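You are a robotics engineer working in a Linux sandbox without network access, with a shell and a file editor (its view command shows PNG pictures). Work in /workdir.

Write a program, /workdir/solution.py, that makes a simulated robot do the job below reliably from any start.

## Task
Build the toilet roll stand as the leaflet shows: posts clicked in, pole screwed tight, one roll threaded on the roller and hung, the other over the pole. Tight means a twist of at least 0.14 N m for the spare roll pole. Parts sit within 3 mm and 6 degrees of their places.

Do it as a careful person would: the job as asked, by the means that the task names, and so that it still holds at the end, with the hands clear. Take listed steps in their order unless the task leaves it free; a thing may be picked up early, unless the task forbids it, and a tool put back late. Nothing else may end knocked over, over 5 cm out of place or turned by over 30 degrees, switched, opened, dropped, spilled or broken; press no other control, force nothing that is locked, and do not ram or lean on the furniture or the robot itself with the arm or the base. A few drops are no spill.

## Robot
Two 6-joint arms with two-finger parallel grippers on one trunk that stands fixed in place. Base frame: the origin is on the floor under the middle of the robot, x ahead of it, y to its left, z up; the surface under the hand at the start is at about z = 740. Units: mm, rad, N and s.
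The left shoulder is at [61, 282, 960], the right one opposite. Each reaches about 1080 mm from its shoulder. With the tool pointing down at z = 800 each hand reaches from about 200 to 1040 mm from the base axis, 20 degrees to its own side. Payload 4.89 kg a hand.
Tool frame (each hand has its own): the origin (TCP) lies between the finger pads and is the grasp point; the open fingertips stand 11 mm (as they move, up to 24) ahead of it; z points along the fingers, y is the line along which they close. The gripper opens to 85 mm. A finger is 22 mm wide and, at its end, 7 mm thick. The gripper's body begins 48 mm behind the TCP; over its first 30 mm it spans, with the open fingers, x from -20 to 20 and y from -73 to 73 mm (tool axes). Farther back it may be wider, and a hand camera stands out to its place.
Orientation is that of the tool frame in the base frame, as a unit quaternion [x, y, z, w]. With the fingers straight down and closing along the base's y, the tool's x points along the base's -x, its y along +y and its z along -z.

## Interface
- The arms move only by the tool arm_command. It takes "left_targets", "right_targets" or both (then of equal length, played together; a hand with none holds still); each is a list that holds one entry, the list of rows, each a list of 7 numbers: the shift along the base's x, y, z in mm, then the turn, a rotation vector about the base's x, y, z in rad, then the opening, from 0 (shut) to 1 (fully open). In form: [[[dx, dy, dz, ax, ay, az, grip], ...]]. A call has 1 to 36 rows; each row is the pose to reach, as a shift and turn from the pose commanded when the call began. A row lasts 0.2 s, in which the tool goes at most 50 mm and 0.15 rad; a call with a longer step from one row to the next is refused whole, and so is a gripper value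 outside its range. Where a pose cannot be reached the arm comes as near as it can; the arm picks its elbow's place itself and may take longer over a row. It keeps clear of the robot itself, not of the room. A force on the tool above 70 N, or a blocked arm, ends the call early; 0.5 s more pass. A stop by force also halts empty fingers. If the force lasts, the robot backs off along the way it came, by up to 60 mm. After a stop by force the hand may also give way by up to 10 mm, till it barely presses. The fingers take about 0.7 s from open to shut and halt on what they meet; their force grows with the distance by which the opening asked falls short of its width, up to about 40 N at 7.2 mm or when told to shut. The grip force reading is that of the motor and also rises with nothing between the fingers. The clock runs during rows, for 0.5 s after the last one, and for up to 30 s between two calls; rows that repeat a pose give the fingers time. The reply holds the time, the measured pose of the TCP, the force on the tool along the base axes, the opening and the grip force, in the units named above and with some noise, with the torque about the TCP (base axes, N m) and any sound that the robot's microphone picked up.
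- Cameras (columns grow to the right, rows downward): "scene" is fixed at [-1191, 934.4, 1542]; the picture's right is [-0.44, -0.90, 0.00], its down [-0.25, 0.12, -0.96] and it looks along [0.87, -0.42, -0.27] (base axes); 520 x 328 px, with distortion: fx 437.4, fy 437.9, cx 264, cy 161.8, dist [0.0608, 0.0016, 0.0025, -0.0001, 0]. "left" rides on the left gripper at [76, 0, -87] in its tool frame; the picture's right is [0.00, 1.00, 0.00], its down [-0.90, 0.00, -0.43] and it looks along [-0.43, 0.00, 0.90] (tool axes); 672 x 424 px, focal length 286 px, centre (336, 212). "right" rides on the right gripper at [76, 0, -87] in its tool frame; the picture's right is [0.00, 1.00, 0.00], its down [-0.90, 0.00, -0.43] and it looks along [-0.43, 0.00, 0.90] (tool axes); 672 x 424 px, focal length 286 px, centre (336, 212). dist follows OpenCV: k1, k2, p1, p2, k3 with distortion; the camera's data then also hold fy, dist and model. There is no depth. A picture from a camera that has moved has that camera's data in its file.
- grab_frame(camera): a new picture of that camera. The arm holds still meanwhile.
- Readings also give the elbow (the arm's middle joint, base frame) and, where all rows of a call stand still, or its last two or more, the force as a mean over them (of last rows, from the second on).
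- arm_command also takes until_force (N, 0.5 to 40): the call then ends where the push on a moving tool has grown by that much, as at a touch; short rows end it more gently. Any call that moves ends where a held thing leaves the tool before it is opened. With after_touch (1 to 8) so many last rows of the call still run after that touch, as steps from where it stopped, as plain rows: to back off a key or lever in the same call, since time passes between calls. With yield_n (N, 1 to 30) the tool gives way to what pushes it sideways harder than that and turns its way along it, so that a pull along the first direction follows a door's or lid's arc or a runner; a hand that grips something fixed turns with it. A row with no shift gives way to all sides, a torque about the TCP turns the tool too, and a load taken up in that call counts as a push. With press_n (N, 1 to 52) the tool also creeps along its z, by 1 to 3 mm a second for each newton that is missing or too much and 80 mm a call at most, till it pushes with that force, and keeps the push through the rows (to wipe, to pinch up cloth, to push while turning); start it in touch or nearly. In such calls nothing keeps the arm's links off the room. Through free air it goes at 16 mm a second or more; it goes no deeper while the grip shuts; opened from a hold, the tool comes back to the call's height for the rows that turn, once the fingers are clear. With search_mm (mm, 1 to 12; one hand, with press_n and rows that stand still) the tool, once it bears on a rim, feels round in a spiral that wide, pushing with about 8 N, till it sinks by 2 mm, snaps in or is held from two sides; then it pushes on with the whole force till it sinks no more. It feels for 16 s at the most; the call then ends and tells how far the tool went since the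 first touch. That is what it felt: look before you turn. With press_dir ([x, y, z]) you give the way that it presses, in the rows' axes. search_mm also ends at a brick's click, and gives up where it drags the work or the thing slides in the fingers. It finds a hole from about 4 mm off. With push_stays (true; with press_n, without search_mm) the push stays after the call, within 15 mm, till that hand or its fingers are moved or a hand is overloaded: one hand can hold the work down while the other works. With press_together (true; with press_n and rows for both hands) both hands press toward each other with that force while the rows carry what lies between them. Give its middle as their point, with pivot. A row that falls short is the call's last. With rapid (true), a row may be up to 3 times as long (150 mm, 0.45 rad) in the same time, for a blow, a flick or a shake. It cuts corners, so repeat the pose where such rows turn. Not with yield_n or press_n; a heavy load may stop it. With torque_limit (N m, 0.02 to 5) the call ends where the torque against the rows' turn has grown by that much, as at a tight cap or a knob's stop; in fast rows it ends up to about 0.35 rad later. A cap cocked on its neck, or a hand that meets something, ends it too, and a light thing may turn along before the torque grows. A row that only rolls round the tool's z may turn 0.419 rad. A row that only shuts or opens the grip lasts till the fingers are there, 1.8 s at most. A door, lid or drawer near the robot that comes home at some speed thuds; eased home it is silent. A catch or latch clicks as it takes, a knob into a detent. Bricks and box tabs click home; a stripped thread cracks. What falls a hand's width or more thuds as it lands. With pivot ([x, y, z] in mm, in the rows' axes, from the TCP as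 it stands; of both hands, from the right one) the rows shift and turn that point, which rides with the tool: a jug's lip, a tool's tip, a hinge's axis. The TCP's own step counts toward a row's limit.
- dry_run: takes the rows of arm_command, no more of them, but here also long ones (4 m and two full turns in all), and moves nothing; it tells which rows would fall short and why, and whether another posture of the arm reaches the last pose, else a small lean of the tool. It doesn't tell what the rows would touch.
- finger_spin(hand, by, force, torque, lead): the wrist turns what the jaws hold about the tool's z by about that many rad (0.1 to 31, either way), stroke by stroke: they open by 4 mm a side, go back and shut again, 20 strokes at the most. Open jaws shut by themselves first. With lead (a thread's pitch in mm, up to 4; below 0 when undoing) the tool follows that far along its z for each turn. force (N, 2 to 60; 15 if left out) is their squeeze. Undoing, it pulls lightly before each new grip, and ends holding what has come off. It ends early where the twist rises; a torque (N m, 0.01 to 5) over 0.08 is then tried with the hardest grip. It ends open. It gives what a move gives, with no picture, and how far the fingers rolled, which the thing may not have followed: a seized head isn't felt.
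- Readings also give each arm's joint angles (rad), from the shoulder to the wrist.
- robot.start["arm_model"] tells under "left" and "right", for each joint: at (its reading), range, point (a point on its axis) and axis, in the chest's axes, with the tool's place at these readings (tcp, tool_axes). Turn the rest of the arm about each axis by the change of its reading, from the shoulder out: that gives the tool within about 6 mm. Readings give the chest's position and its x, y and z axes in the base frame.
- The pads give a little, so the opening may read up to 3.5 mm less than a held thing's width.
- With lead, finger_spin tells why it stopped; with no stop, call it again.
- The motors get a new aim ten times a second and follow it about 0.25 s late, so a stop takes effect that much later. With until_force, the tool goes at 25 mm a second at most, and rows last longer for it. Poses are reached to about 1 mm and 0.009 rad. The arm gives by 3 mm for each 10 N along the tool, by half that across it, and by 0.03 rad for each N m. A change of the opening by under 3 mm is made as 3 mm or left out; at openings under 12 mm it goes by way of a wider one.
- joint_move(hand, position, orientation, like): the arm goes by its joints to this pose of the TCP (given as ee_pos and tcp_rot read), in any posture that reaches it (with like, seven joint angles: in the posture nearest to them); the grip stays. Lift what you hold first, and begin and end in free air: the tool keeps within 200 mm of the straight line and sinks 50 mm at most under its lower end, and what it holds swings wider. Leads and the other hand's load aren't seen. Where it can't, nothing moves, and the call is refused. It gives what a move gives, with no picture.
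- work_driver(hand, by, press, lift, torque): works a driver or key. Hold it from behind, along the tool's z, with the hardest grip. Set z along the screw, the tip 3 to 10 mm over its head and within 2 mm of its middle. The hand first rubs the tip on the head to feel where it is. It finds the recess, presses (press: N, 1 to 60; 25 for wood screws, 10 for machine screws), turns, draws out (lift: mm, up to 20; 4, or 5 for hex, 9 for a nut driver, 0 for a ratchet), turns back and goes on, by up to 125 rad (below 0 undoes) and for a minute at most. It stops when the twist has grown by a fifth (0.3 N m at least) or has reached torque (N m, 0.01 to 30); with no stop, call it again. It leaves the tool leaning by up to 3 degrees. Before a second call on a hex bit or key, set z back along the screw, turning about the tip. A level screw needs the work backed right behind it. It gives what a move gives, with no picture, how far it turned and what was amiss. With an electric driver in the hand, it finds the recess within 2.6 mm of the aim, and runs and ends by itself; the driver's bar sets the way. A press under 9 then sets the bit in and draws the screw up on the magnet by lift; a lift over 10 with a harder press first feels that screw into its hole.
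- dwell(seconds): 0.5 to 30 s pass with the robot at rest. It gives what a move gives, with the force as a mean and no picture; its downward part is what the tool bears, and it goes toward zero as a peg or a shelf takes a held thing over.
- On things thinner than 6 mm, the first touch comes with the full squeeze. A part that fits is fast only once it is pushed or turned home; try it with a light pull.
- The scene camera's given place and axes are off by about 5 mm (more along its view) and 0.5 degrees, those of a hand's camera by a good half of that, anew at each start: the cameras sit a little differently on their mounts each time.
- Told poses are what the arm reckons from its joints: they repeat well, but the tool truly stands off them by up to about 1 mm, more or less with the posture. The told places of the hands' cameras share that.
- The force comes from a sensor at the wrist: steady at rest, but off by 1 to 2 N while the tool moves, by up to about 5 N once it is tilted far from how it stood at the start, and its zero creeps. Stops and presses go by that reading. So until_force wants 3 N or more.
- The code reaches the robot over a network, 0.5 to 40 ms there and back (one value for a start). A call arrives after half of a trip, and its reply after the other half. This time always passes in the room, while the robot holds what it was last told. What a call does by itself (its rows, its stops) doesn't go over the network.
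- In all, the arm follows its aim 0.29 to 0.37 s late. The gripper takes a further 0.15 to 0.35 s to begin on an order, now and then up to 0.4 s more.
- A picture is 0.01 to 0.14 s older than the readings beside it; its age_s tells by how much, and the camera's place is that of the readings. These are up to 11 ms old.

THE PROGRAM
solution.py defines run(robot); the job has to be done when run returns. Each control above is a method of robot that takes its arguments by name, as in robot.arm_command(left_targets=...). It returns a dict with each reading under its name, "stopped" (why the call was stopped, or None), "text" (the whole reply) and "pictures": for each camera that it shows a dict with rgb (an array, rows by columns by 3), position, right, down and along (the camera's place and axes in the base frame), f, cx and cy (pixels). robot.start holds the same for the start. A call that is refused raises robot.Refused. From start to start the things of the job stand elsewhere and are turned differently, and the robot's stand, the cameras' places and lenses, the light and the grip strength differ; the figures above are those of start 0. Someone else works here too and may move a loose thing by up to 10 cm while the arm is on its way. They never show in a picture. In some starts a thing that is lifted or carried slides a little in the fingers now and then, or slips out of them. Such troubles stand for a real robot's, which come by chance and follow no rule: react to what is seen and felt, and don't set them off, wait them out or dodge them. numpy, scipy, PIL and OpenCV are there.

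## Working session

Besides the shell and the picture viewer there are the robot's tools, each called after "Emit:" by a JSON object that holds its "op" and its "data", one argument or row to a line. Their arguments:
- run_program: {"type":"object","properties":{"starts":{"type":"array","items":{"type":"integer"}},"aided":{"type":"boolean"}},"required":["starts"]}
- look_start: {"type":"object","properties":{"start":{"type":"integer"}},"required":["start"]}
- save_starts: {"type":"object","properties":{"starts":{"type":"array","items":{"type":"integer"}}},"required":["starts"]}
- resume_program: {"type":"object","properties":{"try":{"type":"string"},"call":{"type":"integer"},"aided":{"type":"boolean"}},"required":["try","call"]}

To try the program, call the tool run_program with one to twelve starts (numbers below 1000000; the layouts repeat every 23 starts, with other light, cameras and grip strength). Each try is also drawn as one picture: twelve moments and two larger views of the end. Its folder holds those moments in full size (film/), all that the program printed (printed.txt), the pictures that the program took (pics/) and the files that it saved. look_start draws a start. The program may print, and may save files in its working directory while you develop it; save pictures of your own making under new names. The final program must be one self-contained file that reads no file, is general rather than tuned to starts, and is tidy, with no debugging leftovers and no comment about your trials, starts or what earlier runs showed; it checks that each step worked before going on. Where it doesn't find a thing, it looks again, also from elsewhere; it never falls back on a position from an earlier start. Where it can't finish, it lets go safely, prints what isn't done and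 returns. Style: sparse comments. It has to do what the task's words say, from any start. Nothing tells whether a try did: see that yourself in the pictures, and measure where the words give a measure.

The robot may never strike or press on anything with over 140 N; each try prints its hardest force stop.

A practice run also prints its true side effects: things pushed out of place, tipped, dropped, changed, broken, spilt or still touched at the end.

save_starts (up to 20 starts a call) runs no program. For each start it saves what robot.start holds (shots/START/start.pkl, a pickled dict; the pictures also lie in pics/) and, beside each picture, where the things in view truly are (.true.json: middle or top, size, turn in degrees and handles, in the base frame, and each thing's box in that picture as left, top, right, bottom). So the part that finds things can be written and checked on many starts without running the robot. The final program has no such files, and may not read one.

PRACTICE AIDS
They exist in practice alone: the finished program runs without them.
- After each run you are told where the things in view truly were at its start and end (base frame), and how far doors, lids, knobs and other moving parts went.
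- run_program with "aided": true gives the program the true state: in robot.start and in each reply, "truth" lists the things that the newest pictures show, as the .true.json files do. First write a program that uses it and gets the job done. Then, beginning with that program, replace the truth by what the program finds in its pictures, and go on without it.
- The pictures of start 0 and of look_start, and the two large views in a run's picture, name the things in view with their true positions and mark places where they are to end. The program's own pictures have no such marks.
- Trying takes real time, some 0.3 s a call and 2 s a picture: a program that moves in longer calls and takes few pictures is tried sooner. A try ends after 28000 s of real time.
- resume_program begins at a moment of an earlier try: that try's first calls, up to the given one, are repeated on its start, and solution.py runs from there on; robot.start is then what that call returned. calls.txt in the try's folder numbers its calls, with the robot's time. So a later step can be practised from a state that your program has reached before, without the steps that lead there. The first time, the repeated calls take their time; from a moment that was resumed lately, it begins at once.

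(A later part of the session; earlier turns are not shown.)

Emit:
{"op": "run_program", "data": {
  "starts": [10,3,9,2],
  "aided": true
}}

```text
start 10: the program crashed; ended at 186 s after 134 calls; force stops 0; side effects: stand rose is still touched; picture: runs/014_start10/film.png
truly, at the start (base frame, mm): stand base middle [740.0, -40.0, 759.0], turned 70.0 degrees; post rosette middle [759.0, 465.0, 748.0], turned 36.0 degrees; post rosette middle [712.0, 205.0, 748.0], turned -54.0 degrees; stand roller middle [957.0, -264.0, 751.0], turned -85.0 degrees; fresh toilet roll middle [719.0, -489.0, 791.0], turned 167.0 degrees; fresh toilet roll middle [881.0, -448.0, 791.0], turned 58.0 degrees; cradle post middle [956.0, -46.0, 751.0], turned -119.0 degrees; cradle post middle [634.0, 259.0, 751.0], turned 81.0 degrees; spare roll pole middle [880.0, 210.0, 837.0], turned -90.0 degrees
truly, at the end (base frame, mm): 
('rosette', array([712., 205., 740.])), ('roller', array([ 957. , -264. ,  751.5])), ('roll', array([ 719., -489.,  791.])), ('roll', array([ 881., -448.,  791.])), ('post', array([956. , -46. , 751.3])), ('post', array([634. , 259. , 751.3])), ('pole', array([880., 210., 760.]))]
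  72.9 PICK rosette [759. 465. 740.] left tilt 0/0 tw 0 -> [739.3 -41.9 760. ]
  86.4 SETBACK the fingers missed the rosette
  90.8 rosette is off by [-38.  53.   0.]: [721.0, 518.0, 748.0] 35.0 0
  90.8 PICK rosette [721. 518. 740.] left tilt 0/0 tw 0 -> [739.3 -41.9 760. ]
 102.1    width 53.5 for 54.0
 104.3 STOP stopped in row 4 (left hand): the held thing left the tool; the commanded pose is now the measured one
 104.3 SETBACK the rosette slipped out of the fingers
 108.7 rosette is off by [ -2.3  73.2 -36.5]: [722.0, 503.0, 748.0] 44.0 0
 108.7 PICK rosette [722. 503. 740.] left tilt 0/0 tw 0 -> [739.3 -41.9 760. ]
 119.8    width 52.5 for 54.0
 123.5 STOP stopped in row 12 (left hand): the held thing left the tool; the commanded pose is now the measured one
 123.5 SETBACK the rosette slipped out of the fingers
 128.6 rosette is off by [ 47.1 -40.4 -61.2]: [778.0, 191.0, 748.0] 16.0 180
 128.6 PICK rosette [778. 191. 740.] left tilt 0/0 tw 0 -> [739.3 -41.9 760. ]
 140.3    width 52.1 for 54.0
 146.4 hover rosette off [-0.4 -0.6 -0.3] yaw 85.0 tilt 180
 151.8    lowered rosette -0.2
 155.4    released rosette None model [739.4 -41.9 767.8]
 161.8 rosette not in view
 161.8 PICK rosette [712. 205. 740.] left tilt 0/0 tw 0 -> [ 692.8 -169.7  760. ]
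 166.8 rosette not in view
 174.1    width 53.5 for 54.0
 185.9 base not in view
Traceback (most recent call last):
  File "solution.py", line 1129, in run
    try: job.build(); print('DONE',job.arms.reading['time_s'])
         ~~~~~~~~~^^
  File "solution.py", line 1024, in build
    step(*arguments)
    ~~~~^^^^^^^^^^^^
  File "solution.py", line 817, in fit_rosette
    goal = self.hover(part, plan, 35, place)
  File "solution.py", line 760, in hover
    self.check_hover(part)
    ~~~~~~~~~~~~~~~~^^^^^^
  File "solution.py", line 1101, in check_hover
    d=t['centre']-middle(part); s.note(f'hover {part.kind} off {d} yaw {t["yaw"]} tilt {t["tilt"]}')
      ~^^^^^^^^^^
TypeError: 'NoneType' object is not subscriptable

start 3: the program ran to its end; ended at 664 s after 325 calls; force stops 0; side effects: none; picture: runs/014_start3/film.png
truly, at the start (base frame, mm): stand base middle [806.0, 28.0, 759.0], turned 141.0 degrees; post rosette middle [831.0, 464.0, 748.0], turned -129.0 degrees; post rosette middle [980.0, 256.0, 748.0], turned 57.0 degrees; stand roller middle [707.0, -281.0, 756.0], turned -30.0 degrees; fresh toilet roll middle [865.0, -251.0, 791.0], turned -12.0 degrees; fresh toilet roll middle [957.0, -444.0, 791.0], turned 128.0 degrees; cradle post middle [791.0, 283.0, 751.0], turned -80.0 degrees; cradle post middle [626.0, 315.0, 751.0], turned 160.0 degrees; spare roll pole middle [880.0, 260.0, 837.0], turned -90.0 degrees
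truly, at the end (base frame, mm): stand base middle [806.0, 28.0, 759.0], turned 141.0 degrees; post rosette middle [913.0, -58.0, 768.0], turned 177.0 degrees; post rosette middle [807.0, 27.0, 768.0], turned 18.0 degrees; stand roller middle [670.0, -218.0, 751.0], turned 168.0 degrees; fresh toilet roll middle [868.0, -14.0, 878.0], turned 45.0 degrees; fresh toilet roll middle [728.0, 90.0, 811.0], turned -87.0 degrees; cradle post middle [912.0, -60.0, 813.0], turned 140.0 degrees; cradle post middle [807.0, 27.0, 813.0], turned 141.0 degrees; spare roll pole middle [728.0, 91.0, 837.0], turned 114.0 degrees
 0
 306.2    lowered pole 5.0
 306.2 pole at 5.000154034041543
 359.1 1]|chest axes: [[1.0, 0.0, 0.0], [0.0, 1.0, 0.0], [0.0, 0.0, 1.0]]|fingers rolled: 12.497|strokes: 5
 415.0 1]|chest axes: [[1.0, 0.0, 0.0], [0.0, 1.0, 0.0], [0.0, 0.0, 1.0]]|fingers rolled: 12.497|strokes: 5
 437.6  1.0]]|fingers rolled: 0.017|strokes: 2|stopped: the twist at the wrist rose to the torque asked for
 437.6 STOP the twist at the wrist rose to the torque asked for
 449.4 PICK roll [ 865. -251.  791.] right tilt 36/54 tw 0 -> [ 764.3 -485.7  794. ]
 466.8    width 36.3 for 37.5
 478.7    in hand roll slid [-0.4 -2.  -0.1] yaw -30.0 tilt 90 w 36.3
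 478.7    lowered roll 1.3
 478.7    in hand roll slid [-0.4 -2.  -0.1] yaw -30.0 tilt 90 w 36.3
 482.7    released roll ([760.0, -483.0, 794.0], -30.0, 90) model [ 764.1 -485.3  795.3]
 489.6 roll is off by [-4.3  2.7  0. ]: [760.0, -483.0, 794.0] -30.0 90
 492.4 PICK roller [ 707. -281.  756.] right tilt 12/12 tw 0 -> [860.4 -16.1 870. ]
 508.2    width 22.6 for 23.0
 540.3    in hand roller slid [ 0.6  0.2 -3.2] yaw 141.0 tilt 168 w 22.9
 540.3    in hand roll slid [ -9.7   1.2 -13.9] yaw 47.0 tilt 109 w 22.9
 541.2 hover roller off [ 0.1 -0.1  3. ] yaw 141.0 tilt 168
 542.5    in hand roller slid [  0.1  -0.1 -10.3] yaw 141.0 tilt 158 w 22.6
 542.5    in hand roll slid [-19.9   0.8 -32.4] yaw 46.0 tilt 122 w 22.6
 543.2    in hand roller slid [  0.6  -0.1 -11.1] yaw 141.0 tilt 157 w 22.6
 543.2    in hand roll slid [-20.2   1.3 -33. ] yaw 46.0 tilt 123 w 22.6
 543.2    lowered roller 7.3
 543.2 roller at 7.315291698221017
 543.2    in hand roller slid [  0.6  -0.1 -11.1] yaw 141.0 tilt 157 w 22.6
 543.2    in hand roll slid [-20.2   1.3 -33. ] yaw 46.0 tilt 123 w 22.6
 547.1    released roller ([855.0, -14.0, 882.0], 140.0, 154) model [859.3 -14.7 877.3]
 547.1    released roll ([851.0, -11.0, 879.0], 50.0, 125) model [867.1 -19.9 864.5]
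 553.0 roll is off by [-15.3   9.8  38. ]: [851.0, -11.0, 879.0] 50.0 125
 553.0 hung miss [ 8.  -6.7 -0. ]
 583.4 roll is off by [ 5.  -2.3 -1. ]: [864.0, -20.0, 878.0] 51.0 144
 583.4 hung miss [0. 0. 0.]
 594.7 PICK roll [ 957. -444.  791.] right tilt 22/22 tw 0 -> [728.3  90.9 880. ]
 608.8    width 34.4 for 35.6
 620.2 hover roll off [ 1.   0.7 -0.9] yaw -91.0 tilt 0
 629.7    released roll ([730.0, 95.0, 811.0], -87.0, 0) model [728.3  90.3 879.7]
 634.4 roll is off by [1.7 4.1 0. ]: [730.0, 95.0, 811.0] -87.0 0
 634.4 spare miss [-1.7 -4.1  0. ]
 660.0 spare miss [0.3 0.9 0. ]
DONE 664.0

start 9: the program ran to its end; ended at 706 s after 345 calls; force stops 0; side effects: none; picture: runs/014_start9/film.png
truly, at the start (base frame, mm): stand base middle [783.0, -187.0, 759.0], turned -87.0 degrees; post rosette middle [968.0, 5.0, 748.0], turned -30.0 degrees; post rosette middle [655.0, 183.0, 748.0], turned 91.0 degrees; stand roller middle [741.0, -535.0, 751.0], turned 71.0 degrees; fresh toilet roll middle [945.0, -237.0, 791.0], turned -76.0 degrees; fresh toilet roll middle [876.0, -524.0, 791.0], turned 156.0 degrees; cradle post middle [854.0, 233.0, 751.0], turned -110.0 degrees; cradle post middle [631.0, -24.0, 751.0], turned 54.0 degrees; spare roll pole middle [880.0, 60.0, 837.0], turned -90.0 degrees
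truly, at the end (base frame, mm): stand base middle [783.0, -187.0, 759.0], turned -87.0 degrees; post rosette middle [776.0, -49.0, 768.0], turned -116.0 degrees; post rosette middle [782.0, -186.0, 768.0], turned 19.0 degrees; stand roller middle [780.0, -119.0, 850.0], turned -87.0 degrees; fresh toilet roll middle [789.0, -288.0, 811.0], turned -123.0 degrees; fresh toilet roll middle [780.0, -117.0, 841.0], turned -177.0 degrees; cradle post middle [777.0, -49.0, 813.0], turned 91.0 degrees; cradle post middle [783.0, -185.0, 813.0], turned 93.0 degrees; spare roll pole middle [788.0, -287.0, 837.0], turned -176.0 degrees
w 0 -> [775.8 -49.2 813. ]
 273.5    width 15.9 for 16.0
 281.9 hover post off [0.1 0.2 0.9] yaw 92.0 tilt 1
 287.4    lowered post 1.8
 291.2    released post ([776.0, -49.0, 814.0], 91.0, 0) model [776.2 -48.8 814.8]
 303.0 touch [ 0.1 -0.1  0.7]
 305.2 press 20 [ 0.9 -0.3  0.6] [-2.1 -0.2 19.8] 
 307.5 press 30 [ 0.8 -0.   0.4] [-2.9 -0.7 30.6] 
 309.8 press 40 [ 0.8  0.1 -0.5] [-7.4 -3.1 40.1] heard: snap
 319.6 PICK pole [880.  60. 760.] right tilt 32/32 tw 0 -> [ 788.2 -286.9  760. ]
 331.0    width 24.0 for 22.0
 339.9 hover pole off [ 0.2 -1.1  0.1] yaw -177.0 tilt 0
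 344.0    lowered pole 4.9
 344.0 pole at 4.9317827129650595
 349.5    released pole ([788.0, -287.0, 842.0], -177.0, 0) model [ 788.2 -286.5  841.8]
 412.4  [0.0, 1.0, 0.0], [0.0, 0.0, 1.0]]|head pan, tilt: [-0.169, 0.775]|fingers rolled: 12.497|strokes: 6
 466.3  [0.0, 1.0, 0.0], [0.0, 0.0, 1.0]]|head pan, tilt: [-0.169, 0.775]|fingers rolled: 12.497|strokes: 6
 479.7 , 0.775]|fingers rolled: 0.0|strokes: 2|stopped: the twist at the wrist rose to the torque asked for
 479.7 STOP the twist at the wrist rose to the torque asked for
 489.4 PICK roll [ 876. -524.  791.] right tilt 36/54 tw 0 -> [ 884.3 -595.7  794. ]
 506.8    width 35.9 for 37.5
 523.7    lowered roll 0.9
 527.5    released roll ([886.0, -596.0, 795.0], 30.0, 90) model [ 884.8 -595.1  794.9]
 541.7 roll is off by [ 1.7 -0.3  1. ]: [886.0, -596.0, 795.0] 30.0 90
 546.4 PICK roller [ 741.  -535.   751.5] right tilt 12/12 tw 0 -> [ 779.3 -117.1  870. ]
 559.6    width 22.7 for 23.0
 585.3 hover roller off [ 0.6  0.2 -1.5] yaw -87.0 tilt 1
 588.3    lowered roller -0.0
 588.3 roller at -0.009866135490710803
 592.1    released roller ([780.0, -119.0, 850.0], -87.0, 1) model [ 780.  -117.1  870. ]
 592.1    released roll ([780.0, -109.0, 841.0], -177.0, 90) model [ 778.7 -108.8  862.1]
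 598.1 hung miss [ 0.4 -8.   0. ]
 620.9 hung miss [ 0.  -0.1  0. ]
 626.6 PICK roll [ 945. -237.  791.] right tilt 22/22 tw 0 -> [ 788.2 -286.9  880. ]
 640.1    width 35.6 for 35.6
 643.4    in hand roll slid [-0.3 -1.6 -1.5] yaw -77.0 tilt 1 w 35.1
 647.8 hover roll off [-1.6  0.5  1. ] yaw -134.0 tilt 1
 657.3    released roll ([780.0, -288.0, 811.0], -122.0, 0) model [ 788.5 -286.1  880. ]
 663.3 roll is off by [-8.2 -1.1  0. ]: [780.0, -288.0, 811.0] -122.0 0
 663.3 spare miss [8.2 1.1 0. ]
 681.1 roll is off by [0.8 2.9 0. ]: [789.0, -284.0, 811.0] -123.0 0
 681.1 spare miss [-0.8 -2.9  0. ]
 702.5 spare miss [-0.8  1.1  0. ]
DONE 706.1

start 2: the program ran to its end; ended at 684 s after 346 calls; force stops 0; side effects: none; picture: runs/014_start2/film.png
truly, at the start (base frame, mm): stand base middle [790.0, -150.0, 759.0], turned -90.0 degrees; post rosette middle [940.0, -23.0, 748.0], turned -102.0 degrees; post rosette middle [1019.0, 44.0, 748.0], turned 82.0 degrees; stand roller middle [779.0, -580.0, 751.0], turned -132.0 degrees; fresh toilet roll middle [628.0, -132.0, 791.0], turned -40.0 degrees; fresh toilet roll middle [901.0, -421.0, 791.0], turned 113.0 degrees; cradle post middle [643.0, 125.0, 751.0], turned 133.0 degrees; cradle post middle [771.0, 156.0, 751.0], turned -10.0 degrees; spare roll pole middle [880.0, 110.0, 837.0], turned -90.0 degrees
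truly, at the end (base frame, mm): stand base middle [790.0, -150.0, 759.0], turned -90.0 degrees; post rosette middle [789.0, -11.0, 768.0], turned 170.0 degrees; post rosette middle [790.0, -148.0, 768.0], turned 82.0 degrees; stand roller middle [791.0, -81.0, 850.0], turned -90.0 degrees; fresh toilet roll middle [791.0, -80.0, 841.0], turned 180.0 degrees; fresh toilet roll middle [791.0, -250.0, 811.0], turned 33.0 degrees; cradle post middle [790.0, -12.0, 813.0], turned 89.0 degrees; cradle post middle [790.0, -148.0, 813.0], turned -90.0 degrees; spare roll pole middle [790.0, -250.0, 837.0], turned -177.0 degrees
-148.  813.]
 271.8    width 16.0 for 16.0
 284.8 hover post off [-0.1  0.8  0.3] yaw -90.0 tilt 0
 290.1    lowered post 0.7
 293.9    released post ([790.0, -148.0, 814.0], -90.0, 0) model [ 790.2 -148.   813.7]
 307.2 touch [ 0.4 -0.2  0. ]
 309.4 press 20 [ 0.5 -0.2 -0.3] [-2.   0.4 20.8] 
 311.6 press 30 [ 0.4 -0.2 -1.5] [-5.5 -1.4 29.3] heard: snap
 323.9 PICK pole [880. 110. 760.] right tilt 32/32 tw 0 -> [ 790. -250.  760.]
 343.0    width 23.8 for 22.0
 352.0 hover pole off [-0.2  0.7 -0.6] yaw 180.0 tilt 0
 355.9    lowered pole 5.2
 355.9 pole at 5.1966922931183035
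 360.7    released pole ([790.0, -250.0, 842.0], -180.0, 0) model [ 789.8 -249.7  842.2]
 422.1 0]|chest axes: [[1.0, 0.0, 0.0], [0.0, 1.0, 0.0], [0.0, 0.0, 1.0]]|fingers rolled: 12.497|strokes: 6
 475.6 0]|chest axes: [[1.0, 0.0, 0.0], [0.0, 1.0, 0.0], [0.0, 0.0, 1.0]]|fingers rolled: 12.497|strokes: 6
 488.7  1.0]]|fingers rolled: 0.017|strokes: 2|stopped: the twist at the wrist rose to the torque asked for
 488.7 STOP the twist at the wrist rose to the torque asked for
 495.9 PICK roll [ 628. -132.  791.] left tilt 36/54 tw 0 -> [704.3 174.3 794. ]
 515.1    width 35.5 for 37.5
 524.8    in hand roll slid [ 1.4 -1.8  0.7] yaw 150.0 tilt 90 w 35.5
 525.6    in hand roll slid [ 0.8 -1.7  0.8] yaw 150.0 tilt 90 w 35.5
 529.4    in hand roll slid [ 1.4 -1.9  0.7] yaw 150.0 tilt 90 w 35.5
 529.4    lowered roll 0.3
 529.4    in hand roll slid [ 1.4 -1.9  0.7] yaw 150.0 tilt 90 w 35.5
 532.9    released roll ([702.0, 174.0, 795.0], 151.0, 90) model [704.1 174.2 794.3]
 538.2 roll is off by [-2.3 -0.3  1. ]: [702.0, 174.0, 795.0] 151.0 90
 546.7 PICK roller [ 779.  -580.   751.5] right tilt 12/12 tw 0 -> [790. -80. 870.]
 559.5    width 22.6 for 23.0
 584.6 hover roller off [ 0.4  0.1 -0.7] yaw -90.0 tilt 0
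 587.4    lowered roller 0.1
 587.4 roller at 0.09999999999990905
 591.0    released roller ([791.0, -81.0, 850.0], -90.0, 6) model [790.  -79.7 870.1]
 591.0    released roll ([791.0, -71.0, 841.0], -180.0, 90) model [789.3 -71.3 861.6]
 596.3 hung miss [ 0. -9.  0.]
 618.3 hung miss [-0. -0.  0.]
 623.8 PICK roll [ 901. -421.  791.] right tilt 0/0 tw 0 -> [ 790. -250.  880.]
 637.7    width 34.3 for 34.1
 646.2 hover roll off [-0.9 -0.4  0.3] yaw 24.0 tilt 0
 655.4    released roll ([781.0, -248.0, 811.0], 33.0, 0) model [ 790.5 -250.1  879.9]
 661.5 roll is off by [-9.  2.  0.]: [781.0, -248.0, 811.0] 33.0 0
 661.5 spare miss [ 9. -2.  0.]
 680.1 spare miss [-1.  0.  0.]
DONE 683.7
```

```bash
cd /workdir && ls -la . src tools runs && cat src/a_geom.py
```

```text
.:
total 96
drwxr-xr-x  9 agent agent  4096 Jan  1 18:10 .
drwxr-xr-x 22 root  root   4096 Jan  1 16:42 ..
drwxr-xr-x  2 agent agent  4096 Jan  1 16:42 pics
drwxr-xr-x 18 agent agent  4096 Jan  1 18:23 runs
drwxr-xr-x 25 agent agent  4096 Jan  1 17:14 shots
-rw-r--r--  1 agent agent 53679 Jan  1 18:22 solution.py
drwxr-xr-x  2 agent agent  4096 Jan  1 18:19 src
drwxr-xr-x  3 agent agent  4096 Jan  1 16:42 start0
drwxr-xr-x  2 agent agent  4096 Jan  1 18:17 tools
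drwxr-xr-x  2 agent agent  4096 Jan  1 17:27 v

runs:
total 72
drwxr-xr-x 18 agent agent 4096 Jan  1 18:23 .
drwxr-xr-x  9 agent agent 4096 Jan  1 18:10 ..
drwxr-xr-x  3 agent agent 4096 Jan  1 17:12 002_start1
drwxr-xr-x  4 agent agent 4096 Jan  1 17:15 004_start1
drwxr-xr-x  4 agent agent 4096 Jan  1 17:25 005_start9
drwxr-xr-x  4 agent agent 4096 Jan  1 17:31 006_start9
drwxr-xr-x  4 agent agent 4096 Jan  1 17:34 007_start9
drwxr-xr-x  4 agent agent 4096 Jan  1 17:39 008_start17
drwxr-xr-x  4 agent agent 4096 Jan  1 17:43 009_start17
drwxr-xr-x  4 agent agent 4096 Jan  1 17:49 010_start17
drwxr-xr-x  4 agent agent 4096 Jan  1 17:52 011_start17
drwxr-xr-x  4 agent agent 4096 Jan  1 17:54 012_start17
drwxr-xr-x  4 agent agent 4096 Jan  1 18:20 013_start10
drwxr-xr-x  4 agent agent 4096 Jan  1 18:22 013_start3
drwxr-xr-x  4 agent agent 4096 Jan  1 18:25 014_start10
drwxr-xr-x  4 agent agent 4096 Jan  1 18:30 014_start2
drwxr-xr-x  4 agent agent 4096 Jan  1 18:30 014_start3
drwxr-xr-x  4 agent agent 4096 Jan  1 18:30 014_start9

src:
total 68
drwxr-xr-x 2 agent agent  4096 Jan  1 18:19 .
drwxr-xr-x 9 agent agent  4096 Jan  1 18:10 ..
-rw-r--r-- 1 agent agent 19203 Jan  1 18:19 a_geom.py
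-rw-r--r-- 1 agent agent  2262 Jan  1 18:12 b_arms.py
-rw-r--r-- 1 agent agent 25908 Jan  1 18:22 d_job.py
-rw-r--r-- 1 agent agent  6306 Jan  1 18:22 dev_truth.py

tools:
total 56
drwxr-xr-x 2 agent agent 4096 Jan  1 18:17 .
drwxr-xr-x 9 agent agent 4096 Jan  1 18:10 ..
-rw-r--r-- 1 agent agent 3127 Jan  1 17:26 ba.py
-rw-r--r-- 1 agent agent 4237 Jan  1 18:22 dry.py
-rw-r--r-- 1 agent agent  200 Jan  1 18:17 dryall.sh
-rw-r--r-- 1 agent agent 4620 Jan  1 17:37 lib0.py
-rw-r--r-- 1 agent agent 2618 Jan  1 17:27 meas.py
-rw-r--r-- 1 agent agent  503 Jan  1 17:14 mont.py
-rw-r--r-- 1 agent agent  657 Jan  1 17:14 ov.py
-rw-r--r-- 1 agent agent  928 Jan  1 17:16 show.py
-rw-r--r-- 1 agent agent  366 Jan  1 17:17 t1.py
-rw-r--r-- 1 agent agent 1090 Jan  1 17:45 t2.py
"""Builds the toilet roll stand: rosettes, posts, pole, hung roll, spare roll. Units: mm, rad, N."""
import itertools
from collections import namedtuple

import cv2
import numpy as np
from scipy.spatial.transform import Rotation

X, Y, Z = np.eye(3)
DEG = np.pi / 180
TABLE = 740.0
SIDE = {'left': 1.0, 'right': -1.0}


class Setback(Exception):
    """A step did not work out and may be tried again."""


# ---------------------------------------------------------------- poses

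def unit(v):
    return v / np.maximum(np.linalg.norm(v, axis=-1, keepdims=True), 1e-9)


def heading(angle):
    return np.array([np.cos(angle), np.sin(angle), 0.0])


def bearing(v):
    return np.arctan2(v[1], v[0])


def turn(rotvec):
    return Rotation.from_rotvec(rotvec).as_matrix()


def rotvec(R):
    return Rotation.from_matrix(R).as_rotvec()


def frame(z, x):
    z = unit(z)
    x = unit(x - z * (x @ z))
    return np.c_[x, np.cross(z, x), z]


def pose(p=(0, 0, 0), R=np.eye(3)):
    T = np.eye(4)
    T[:3, :3], T[:3, 3] = R, p
    return T


def shifted(T, d):
    T = np.array(T)
    T[..., :3, 3] += d
    return T


def backed(T, distance):
    return shifted(T, -distance * T[..., :3, 2])


def turned(T, rv, about):
    return shifted(pose(R=turn(rv)) @ shifted(T, -about), about)


def to_world(T, points):
    return points @ np.swapaxes(T[..., :3, :3], -1, -2) + T[..., None, :3, 3]


def to_local(T, points):
    return (points - T[:3, 3]) @ T[:3, :3]


def gap(A, B):
    """Distance and angle between two poses."""
    return np.linalg.norm(A[:3, 3] - B[:3, 3]), np.linalg.norm(rotvec(A[:3, :3] @ B[:3, :3].T))


def line(A, B, step=20.0, angle_step=0.1, winding=0):
    """Poses after A up to B. The turn about the vertical is kept apart, so that level things stay level."""
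    D = B[:3, :3] @ A[:3, :3].T
    yaw = np.arctan2(D[1, 0] - D[0, 1], D[0, 0] + D[1, 1]) + 2 * np.pi * winding
    lean = rotvec(turn(-yaw * Z) @ D)
    way = B[:3, 3] - A[:3, 3]
    count = int(np.ceil(max(np.linalg.norm(way) / step, np.hypot(yaw, np.linalg.norm(lean)) / angle_step, 1)))
    t = np.arange(1, count + 1)[:, None] / count
    poses = np.tile(A, (count, 1, 1))
    poses[:, :3, :3] = turn(t * yaw * Z) @ turn(t * lean) @ A[:3, :3]
    poses[:, :3, 3] += t * way
    return poses


# ---------------------------------------------------------------- shapes

def outside(excess):
    return np.linalg.norm(np.maximum(excess, 0), axis=-1) + np.minimum(excess.max(axis=-1), 0)


def spaced(a, b, step):
    return np.linspace(a, b, int(np.ceil(np.linalg.norm(np.subtract(b, a)) / step)) + 1)


class Box:
    def __init__(self, xs, ys, zs):
        self.lo, self.hi = np.array([sorted(xs), sorted(ys), sorted(zs)], float).T

    def distance(self, p):
        return outside(np.maximum(self.lo - p, p - self.hi))

    def skin(self, step):
        grid = np.stack(np.meshgrid(*[spaced(a, b, step) for a, b in zip(self.lo, self.hi)]), -1).reshape(-1, 3)
        return grid[self.distance(grid) > -1e-6]


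class Round:
    """A cylinder, cone or tube along z."""

    def __init__(self, zs, radius, top=None, bore=0.0, x=0.0):
        self.zs, self.radii, self.bore, self.axis = zs, (radius, top or radius), bore, x * X

    def distance(self, p):
        rho = np.hypot(p[..., 0] - self.axis[0], p[..., 1])
        across = rho - np.interp(p[..., 2], self.zs, self.radii)
        if self.bore:
            across = np.maximum(across, self.bore - rho)
        return outside(np.stack([across, np.maximum(self.zs[0] - p[..., 2], p[..., 2] - self.zs[1])], -1))

    def ring(self, z, radius, step):
        a = np.linspace(0, 2 * np.pi, 4 * int(np.ceil(np.pi / 2 * radius / step)), endpoint=False)
        return self.axis + np.c_[radius * np.cos(a), radius * np.sin(a), np.full(len(a), z)]

    def skin(self, step):
        rings = [(z, np.interp(z, self.zs, self.radii)) for z in spaced(*self.zs, step)]
        rings += [(z, r) for z, outer in zip(self.zs, self.radii) for r in spaced(self.bore, outer, step)[:-1] if r]
        return np.vstack([self.ring(z, r, step) for z, r in rings])


BASE_TOP = TABLE + 20
SOCKETS, STUD = (-138.0, -2.0), 100.0
SOCKET_TOP, STUD_TOP, POST_SEAT, ROLLER_SEAT = 18.0, 14.0, 53.0, 90.0
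POLE_HEIGHT, BALL = 154.0, 13.5
ROLL_RADIUS, ROLL_HALF, CORE, BARREL = 54.0, 51.0, 20.5, 11.5
POST_DIP = 6 * DEG

# Each part's z is its axis; the base's x points to its stud.
SHAPES = {
    'base': [Box((-175, 175), (-70, 70), (-20, 0)), Round((0, STUD_TOP), 3.8, x=STUD)]
            + [Box((x - 8, x + 8), (-10, 10), (0, SOCKET_TOP)) for x in SOCKETS],
    'rosette': [Round((0, 6), 27, bore=14), Round((6, 16), 27, 17, bore=14)],
    'post': [Box((-5, 5), (-7, 7), (-51, -36)), Round((-36, -32.5), 15), Round((-32.5, -27), 15, 8),
             Round((-27, 24), 8), Box((-6, 6), (-10.5, 10.5), (24, 33)),
             Box((-6, 6), (5, 11), (33, 51)), Box((-6, 6), (-5, -11), (33, 51))],
    'pole': [Round((0, 127), 11), Round((127, 134), 4, 11.8), Round((134, 140.5), 11.8, BALL),
             Round((140.5, 147), BALL, 11.8), Round((147, 154), 11.8, 4)],
    'roller': [Round((-62, 62), BARREL), Round((-76, -62), 3.5), Round((62, 76), 3.5)],
    'roll': [Round((-ROLL_HALF, ROLL_HALF), ROLL_RADIUS, bore=CORE)],
    'rack': [Box((-85, 85), (-24, 24), (0, 20))],
    'rest': [Box((-51, 51), (-23, 23), (0, 14))],
    'leaflet': [Box((0, 120), (-215, 215), (0, 100)), Box((30, 140), (-215, 215), (100, 310))],
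}
SKINS = {kind: np.vstack([solid.skin(14.0) for solid in solids]) for kind, solids in SHAPES.items()}


class Thing:
    def __init__(self, kind, T):
        self.kind, self.T, self.solids, self.skin = kind, T, SHAPES[kind], SKINS[kind]
        self.size = np.linalg.norm(self.skin, axis=1).max()
        self.fitted = False

    @property
    def at(self):
        return self.T[:3, 3]

    @property
    def axis(self):
        return self.T[:3, 2]

    def distance(self, points):
        local = to_local(self.T, points)
        return np.min([solid.distance(local) for solid in self.solids], axis=0)


def alike(kind, T):
    """All poses in which a part looks as it does at T."""
    count = 2 if kind == 'post' else 24
    spins = [pose(R=turn(a * Z)) for a in np.arange(count) * 2 * np.pi / count]
    flips = [pose(), pose(R=turn(np.pi * X))] if kind in ('roll', 'roller') else [pose()]
    return np.array([T @ flip @ spin for flip in flips for spin in spins])


def resting(kind, xy, yaw, lying):
    """The pose of a part at rest on the table; a lying part's axis points along yaw."""
    if not lying:
        return pose([*xy, TABLE + (ROLL_HALF if kind == 'roll' else 0)], turn(yaw * Z))
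    height = {'post': 11.3, 'pole': 11.0, 'roller': BARREL, 'roll': ROLL_RADIUS}[kind]
    rise = {'post': -np.tan(POST_DIP), 'pole': (BALL - 11) / 140}.get(kind, 0.0)
    return pose([*xy, TABLE + height], frame(heading(yaw) + rise * Z, Z))


def distance_to(points, things, within=60.0):
    """The distance of each point from the nearest thing, cut off at `within`."""
    d = np.full(points.shape[:-1], within, float)
    for thing in things:
        near = np.linalg.norm(points - thing.at, axis=-1) < thing.size + within
        if near.any():
            d[near] = np.minimum(d[near], thing.distance(points[near]))
    return d


# ---------------------------------------------------------------- the arm

def shoulder(hand):
    return np.array([60.0, 420.0 * SIDE[hand], 960.0])


def posture(hand, T):
    """For tool poses: the slack to the nearest joint limit, the last joint's angle and balls around the links."""
    side, z = SIDE[hand], T[:, :3, 2]
    wrist = T[:, :3, 3] - 242 * z - shoulder(hand)
    radius = np.maximum(np.hypot(wrist[:, 0], wrist[:, 1]), 140)
    swing = np.arctan2(wrist[:, 1], wrist[:, 0]) + side * np.arcsin(132.7 / radius)
    out = np.c_[np.cos(swing), np.sin(swing), 0 * swing]
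    across = np.cross(Z, out)
    link = np.cross(z, across)
    spread, link = np.linalg.norm(link, axis=1), unit(link)
    inner = wrist - 100 * link
    u, v = (inner * out).sum(1), inner[:, 2]
    bend = np.arccos(np.clip((u * u + v * v - 425 ** 2 - 392 ** 2) / (2 * 425 * 392), -1, 1))
    lift = np.arctan2(u, v) - np.arctan2(392 * np.sin(bend), 425 + 392 * np.cos(bend))
    pitch = lift + bend + np.arctan2(link[:, 2], (link * out).sum(1))
    spin = np.arctan2((T[:, :3, 1] * link).sum(1), -(T[:, :3, 0] * link).sum(1))
    slack = np.min([bend - 0.22, 2.6 - bend, 3.0 - abs(spin), spread - 0.3, 4.6 - pitch, pitch + 1.0,
                    1.0 - abs(swing), lift + 1.0], axis=0)
    forearm = u[:, None] * out + v[:, None] * Z
    elbow = 425 * (np.sin(lift)[:, None] * out + np.cos(lift)[:, None] * Z)
    balls = [wrist, inner, (inner + forearm) / 2] + [forearm + t * (elbow - forearm) for t in (0, 0.15, 0.3, 0.5)]
    return slack, spin, np.stack(balls, 1) + shoulder(hand)


LINK_RADIUS = 68.0


def fingertip(width):
    """How far the fingertips stand ahead of the TCP."""
    return np.sqrt(57.15 ** 2 - (width / 2 - 4.9) ** 2) - 32.04


def hand_balls(width):
    """Points and radii, in the tool frame, that cover the hand."""
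    tip, pad, knuckle = fingertip(width), width / 2, 63 + width / 8.5
    half = [(x, pad + y, tip - back, 0) for x in (-11, 0, 11)
            for back, thick in ((0, 7), (10, 14), (19, 14), (28, 14), (37, 16)) for y in (0, thick)]
    for x in (-12, 12):
        half += [(x, y, tip - 54, 8) for y in (pad + 10, pad + 24)]
        half += [(x, (pad + 16 + knuckle) / 2, tip / 2 - 55, 8), (x, knuckle - 8, -56, 9), (x, knuckle - 8, -74, 9)]
    half += [(0, 12, -68, 22), (0, 36, -68, 22), (-42, 14, -102, 24)]
    middle = [(0, 0, z, 47) for z in (-105, -135, -165, -195)] + [(76, 0, -94, 24), (55, 0, -110, 22)]
    balls = np.vstack([half, np.array(half) * [1, -1, 1, 1], middle])
    return balls[:, :3], balls[:, 3]


def clearance(hand, poses, width, things, load=None, floor=TABLE):
    """For each tool pose, how far hand, arm and load stay off the floor and the things; below 0 if out of reach."""
    slack, _, links = posture(hand, poses)
    points, radii = hand_balls(width)
    if load is not None:
        points, radii = np.vstack([points, load]), np.r_[radii, np.zeros(len(load))]
    points = np.concatenate([to_world(poses, points), links], axis=1)
    radii = np.r_[radii, np.full(links.shape[1], LINK_RADIUS)]
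    room = np.minimum(distance_to(points, things, LINK_RADIUS + 40), points[..., 2] - floor) - radii
    return np.where(slack > 0, room.min(axis=1), -100.0)


def route(hand, start, goal, width, things, load=None):
    """A free path as a list of (pose, winding), or None. It keeps a wide berth except close to its ends."""
    ends = np.array([start, goal])
    at_ends = clearance(hand, ends, width, things, load) - 1

    def link(A, B):
        for winding in (0, 1, -1) if gap(A, B)[1] > 0.05 else (0,):
            leg = line(A, B, winding=winding)
            slack, spin, _ = posture(hand, np.concatenate([[A], leg]))
            if slack[1:].min() > 0 and abs(np.diff(spin)).max() < 1:
                away = np.linalg.norm(leg[:, None, :3, 3] - ends[:, :3, 3], axis=-1)
                wanted = np.minimum((at_ends + 0.12 * away).min(axis=1), 16)
                return winding if (clearance(hand, leg, width, things, load) >= wanted).all() else None
        return None

    def shortened(stops):
        legs, i = [], 0
        while i < len(stops) - 1:
            tried = ((j, link(stops[i], stops[j])) for j in range(len(stops) - 1, i, -1))
            i, winding = next((pair for pair in tried if pair[1] is not None), (0, None))
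            if winding is None:
                return None
            legs.append((stops[i], winding))
        return legs

    for height in (0, 860, 900, 950, 1000, 1060, 1130):
        legs = shortened([start] + [shifted(T, (height - T[2, 3]) * Z) for T in ends if T[2, 3] < height] + [goal])
        if legs:
            return legs
    chance, trees = np.random.default_rng(1), ([[start]], [[goal]])
    for attempt in range(1500):
        side = attempt % 2
        branch = trees[side][int(len(trees[side]) * chance.random() ** 2)]
        tip = branch[-1]
        way = chance.normal(0, 60, 3) + 50 * Z + 40 * unit(shoulder(hand) - tip[:3, 3])
        node = shifted(turned(tip, chance.choice([0, 1]) * chance.normal(0, 0.7) * Z, tip[:3, 3]), way)
        if link(tip, node) is not None:
            trees[side].append(branch + [node])
            for other in trees[1 - side][-3:] + trees[1 - side][:1]:
                if link(node, other[-1]) is not None:
                    legs = shortened((branch + [node] + other[::-1])[::1 - 2 * side])
                    if legs:
                        return legs
    return None


# ---------------------------------------------------------------- grips

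STAND_OFF, LIFT, RETREAT = 75.0, 25.0, 50.0

# G: the tool in the part's frame once shut. twist: how far shutting turns the part about the vertical.
Grip = namedtuple('Grip', 'G width opening cost twist', defaults=(0.0,))
Plan = namedtuple('Plan', 'hand grip goal cost')


def leaning(corner, up, toward, tilt, width, camera_ahead):
    """The tool pose whose fingers lean `toward`, tilted from -up, with their lowest corner at `corner`."""
    z = toward * np.sin(tilt) - up * np.cos(tilt)
    ahead = toward * np.cos(tilt) + up * np.sin(tilt)
    return pose(corner + 11 * ahead - fingertip(width) * z, frame(z, ahead if camera_ahead else -ahead))


def lead(tilt, depth):
    """How far the middle of the pads' sunk part lies ahead of their lowest corner."""
    return min(11.0, depth / np.tan(2 * tilt + 1e-6))


def around(count):
    return [heading(a) for a in np.arange(count) * 2 * np.pi / count]


def rosette_grips():
    return [Grip(leaning(1.8 * Z - lead(tilt, 3) * way, Z, way, tilt, 54, ahead), 54, opening,
                 tilt + 0.3 * ahead + (opening < 70) * 0.5)
            for tilt in np.array([0, 25, 38, 50]) * DEG for way in around(24) for ahead in (False, True)
            for opening in (76, 65)]


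def post_grips():
    return [Grip(leaning(Z - 7.5 * X, X, -Z, tilt * DEG, 16, True), 16, opening, cost + (opening < 30) * 0.5)
            for tilt, cost in ((45, 0), (38, 0.3), (53, 0.4)) for opening in (38, 27)]


def roller_grips():
    return [Grip(leaning(63.5 * end * Z - 8.1 * X, X, -end * Z, 12 * DEG, 23, False), 23, opening, (opening < 40) * 0.5)
            for end in (1, -1) for opening in (45, 35)]


def pole_grips(pole):
    if pole.axis[2] < 0.7:
        return [Grip(leaning(96 * Z - 7.5 * X, X, -Z, tilt * DEG, 22, True), 22, 44, cost)
                for tilt, cost in ((45, 0), (55, 0.3))]
    return ([Grip(leaning(123 * Z - 11 * way, Z, way, 0, 27, False), 27, 50, 0) for way in around(24)]
            + [Grip(leaning(84 * Z - 3 * way, Z, way, tilt, 22, False), 22, 50, tilt + 1)
               for tilt in np.array([32, 45]) * DEG for way in around(24)])


def roll_grips(leans=((0, 22), (22, 20), (36, 17), (48, 13))):
    """One finger in the core and one outside; leans holds each tilt with the depth that fits it."""
    grips = []
    for tilt, depth in leans:
        slope = np.tan(tilt * DEG + 1e-6)
        behind, before = depth * slope, min(22 * np.cos(tilt * DEG), depth / slope)
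        inner = np.sqrt(CORE ** 2 - ((behind + before) / 2) ** 2)
        width = ROLL_RADIUS - inner - 2.6
        for up, side, sense, ahead in itertools.product((Z, -Z), around(24), (1, -1), (False, True)):
            way = sense * np.cross(Z, side)
            corner = (ROLL_HALF - depth) * up + (inner + ROLL_RADIUS) / 2 * side - (before - behind) / 2 * way
            G = leaning(corner, up, way, tilt * DEG, width, ahead)
            grips.append(Grip(G, width, width + 15, tilt * DEG + 0.3 * ahead + 2 * (tilt > 40)))
    return grips


def rod_grips(rod):
    """Grips for merely moving a lying post, pole or roller; askew ones turn it as they shut."""
    width, station = {'post': (16, -2), 'pole': (22, 70), 'roller': (23, 0)}[rod.kind]
    point = (rod.at + station * rod.axis) * [1, 1, 0] + (TABLE + 3.3) * Z
    point[2] = max(point[2], (rod.at + station * rod.axis)[2] - 8.5)
    grips = []
    for tilt, twist, sense, ahead in itertools.product(np.array([0, 25, 40, 52]) * DEG, (0, 15, -15, 30, -30, 42, -42),
                                                       (1, -1), (False, True)):
        way = sense * heading(bearing(rod.axis) + twist * DEG)
        tool = leaning(point - lead(tilt, 8) * way, Z, way, tilt, width, ahead)
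        G = np.linalg.inv(turned(rod.T, twist * DEG * Z, tool_grip_point(tool, width))) @ tool
        for extra, cost in ((22, 0), (12, 0.5)):
            grips.append(Grip(G, width, width + extra + 0.7 * abs(twist), tilt + abs(twist) / 15 + cost, twist * DEG))
    return grips


def tool_grip_point(tool, width):
    return tool[:3, 3] + (fingertip(width) - 9) * tool[:3, 2]


def grip_pose(T, grip):
    tool = T @ grip.G
    return turned(tool, grip.twist * Z, tool_grip_point(tool, grip.width)) if grip.twist else tool


def strain(slack):
    return np.where(slack > 0.05, 4 * np.maximum(0.5 - slack, 0), np.inf)


def plan_move(part, grips, goals, rise, others, hands=SIDE, extra=None):
    """The best hand, grip and goal for taking the part and lowering it from `rise` above a goal, or None."""
    picks = np.array([grip_pose(part.T, grip) for grip in grips])
    options = []
    for hand in hands:
        slack = np.min([posture(hand, T)[0] for T in (picks, backed(picks, STAND_OFF), shifted(picks, LIFT * Z))], 0)
        costs = strain(slack) + [grip.cost for grip in grips]
        for i in np.flatnonzero(np.isfinite(costs) & (abs(picks[:, 2, 1]) < 0.12) & (picks[:, 2, 2] < -0.3)):
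            places = goals @ grips[i].G
            level = np.flatnonzero((abs(places[:, 2, 1]) < 0.12) & (places[:, 2, 2] < -0.3))
            places = places[level]
            slack = np.minimum(posture(hand, places)[0], posture(hand, shifted(places, rise * Z))[0])
            options += [(costs[i] + cost, hand, i, k) for k, cost in zip(level, strain(slack)) if np.isfinite(cost)]
    options.sort()
    pick_room, best = {}, None
    for cost, hand, i, k in options:
        if best and cost >= best.cost:
            break
        grip, place = grips[i], goals[k] @ grips[i].G
        if (hand, i) not in pick_room:
            way_in = np.array([backed(picks[i], d) for d in (0, 20, 45, STAND_OFF)] + [shifted(picks[i], LIFT * Z)])
            snug = clearance(hand, way_in[:2], grip.opening, [part]).min() < 0.8
            pick_room[hand, i] = -1 if snug else clearance(hand, way_in, grip.opening, others, floor=0).min()
        room = pick_room[hand, i]
        if room > 3:
            way_out = np.array([shifted(place, d * Z) for d in (6, rise)] + [backed(place, d) for d in (20, RETREAT)])
            if clearance(hand, way_out, grip.width + 14, []).min() > 1:
                room = min(room, clearance(hand, way_out, grip.width + 14, others, floor=0).min() + 3)
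                cost += max(0, 14 - room) / 8
                if room > 3 and (not best or cost < best.cost) and (not extra or extra(hand, grip)):
                    best = Plan(hand, grip, goals[k], cost)
    return best
```

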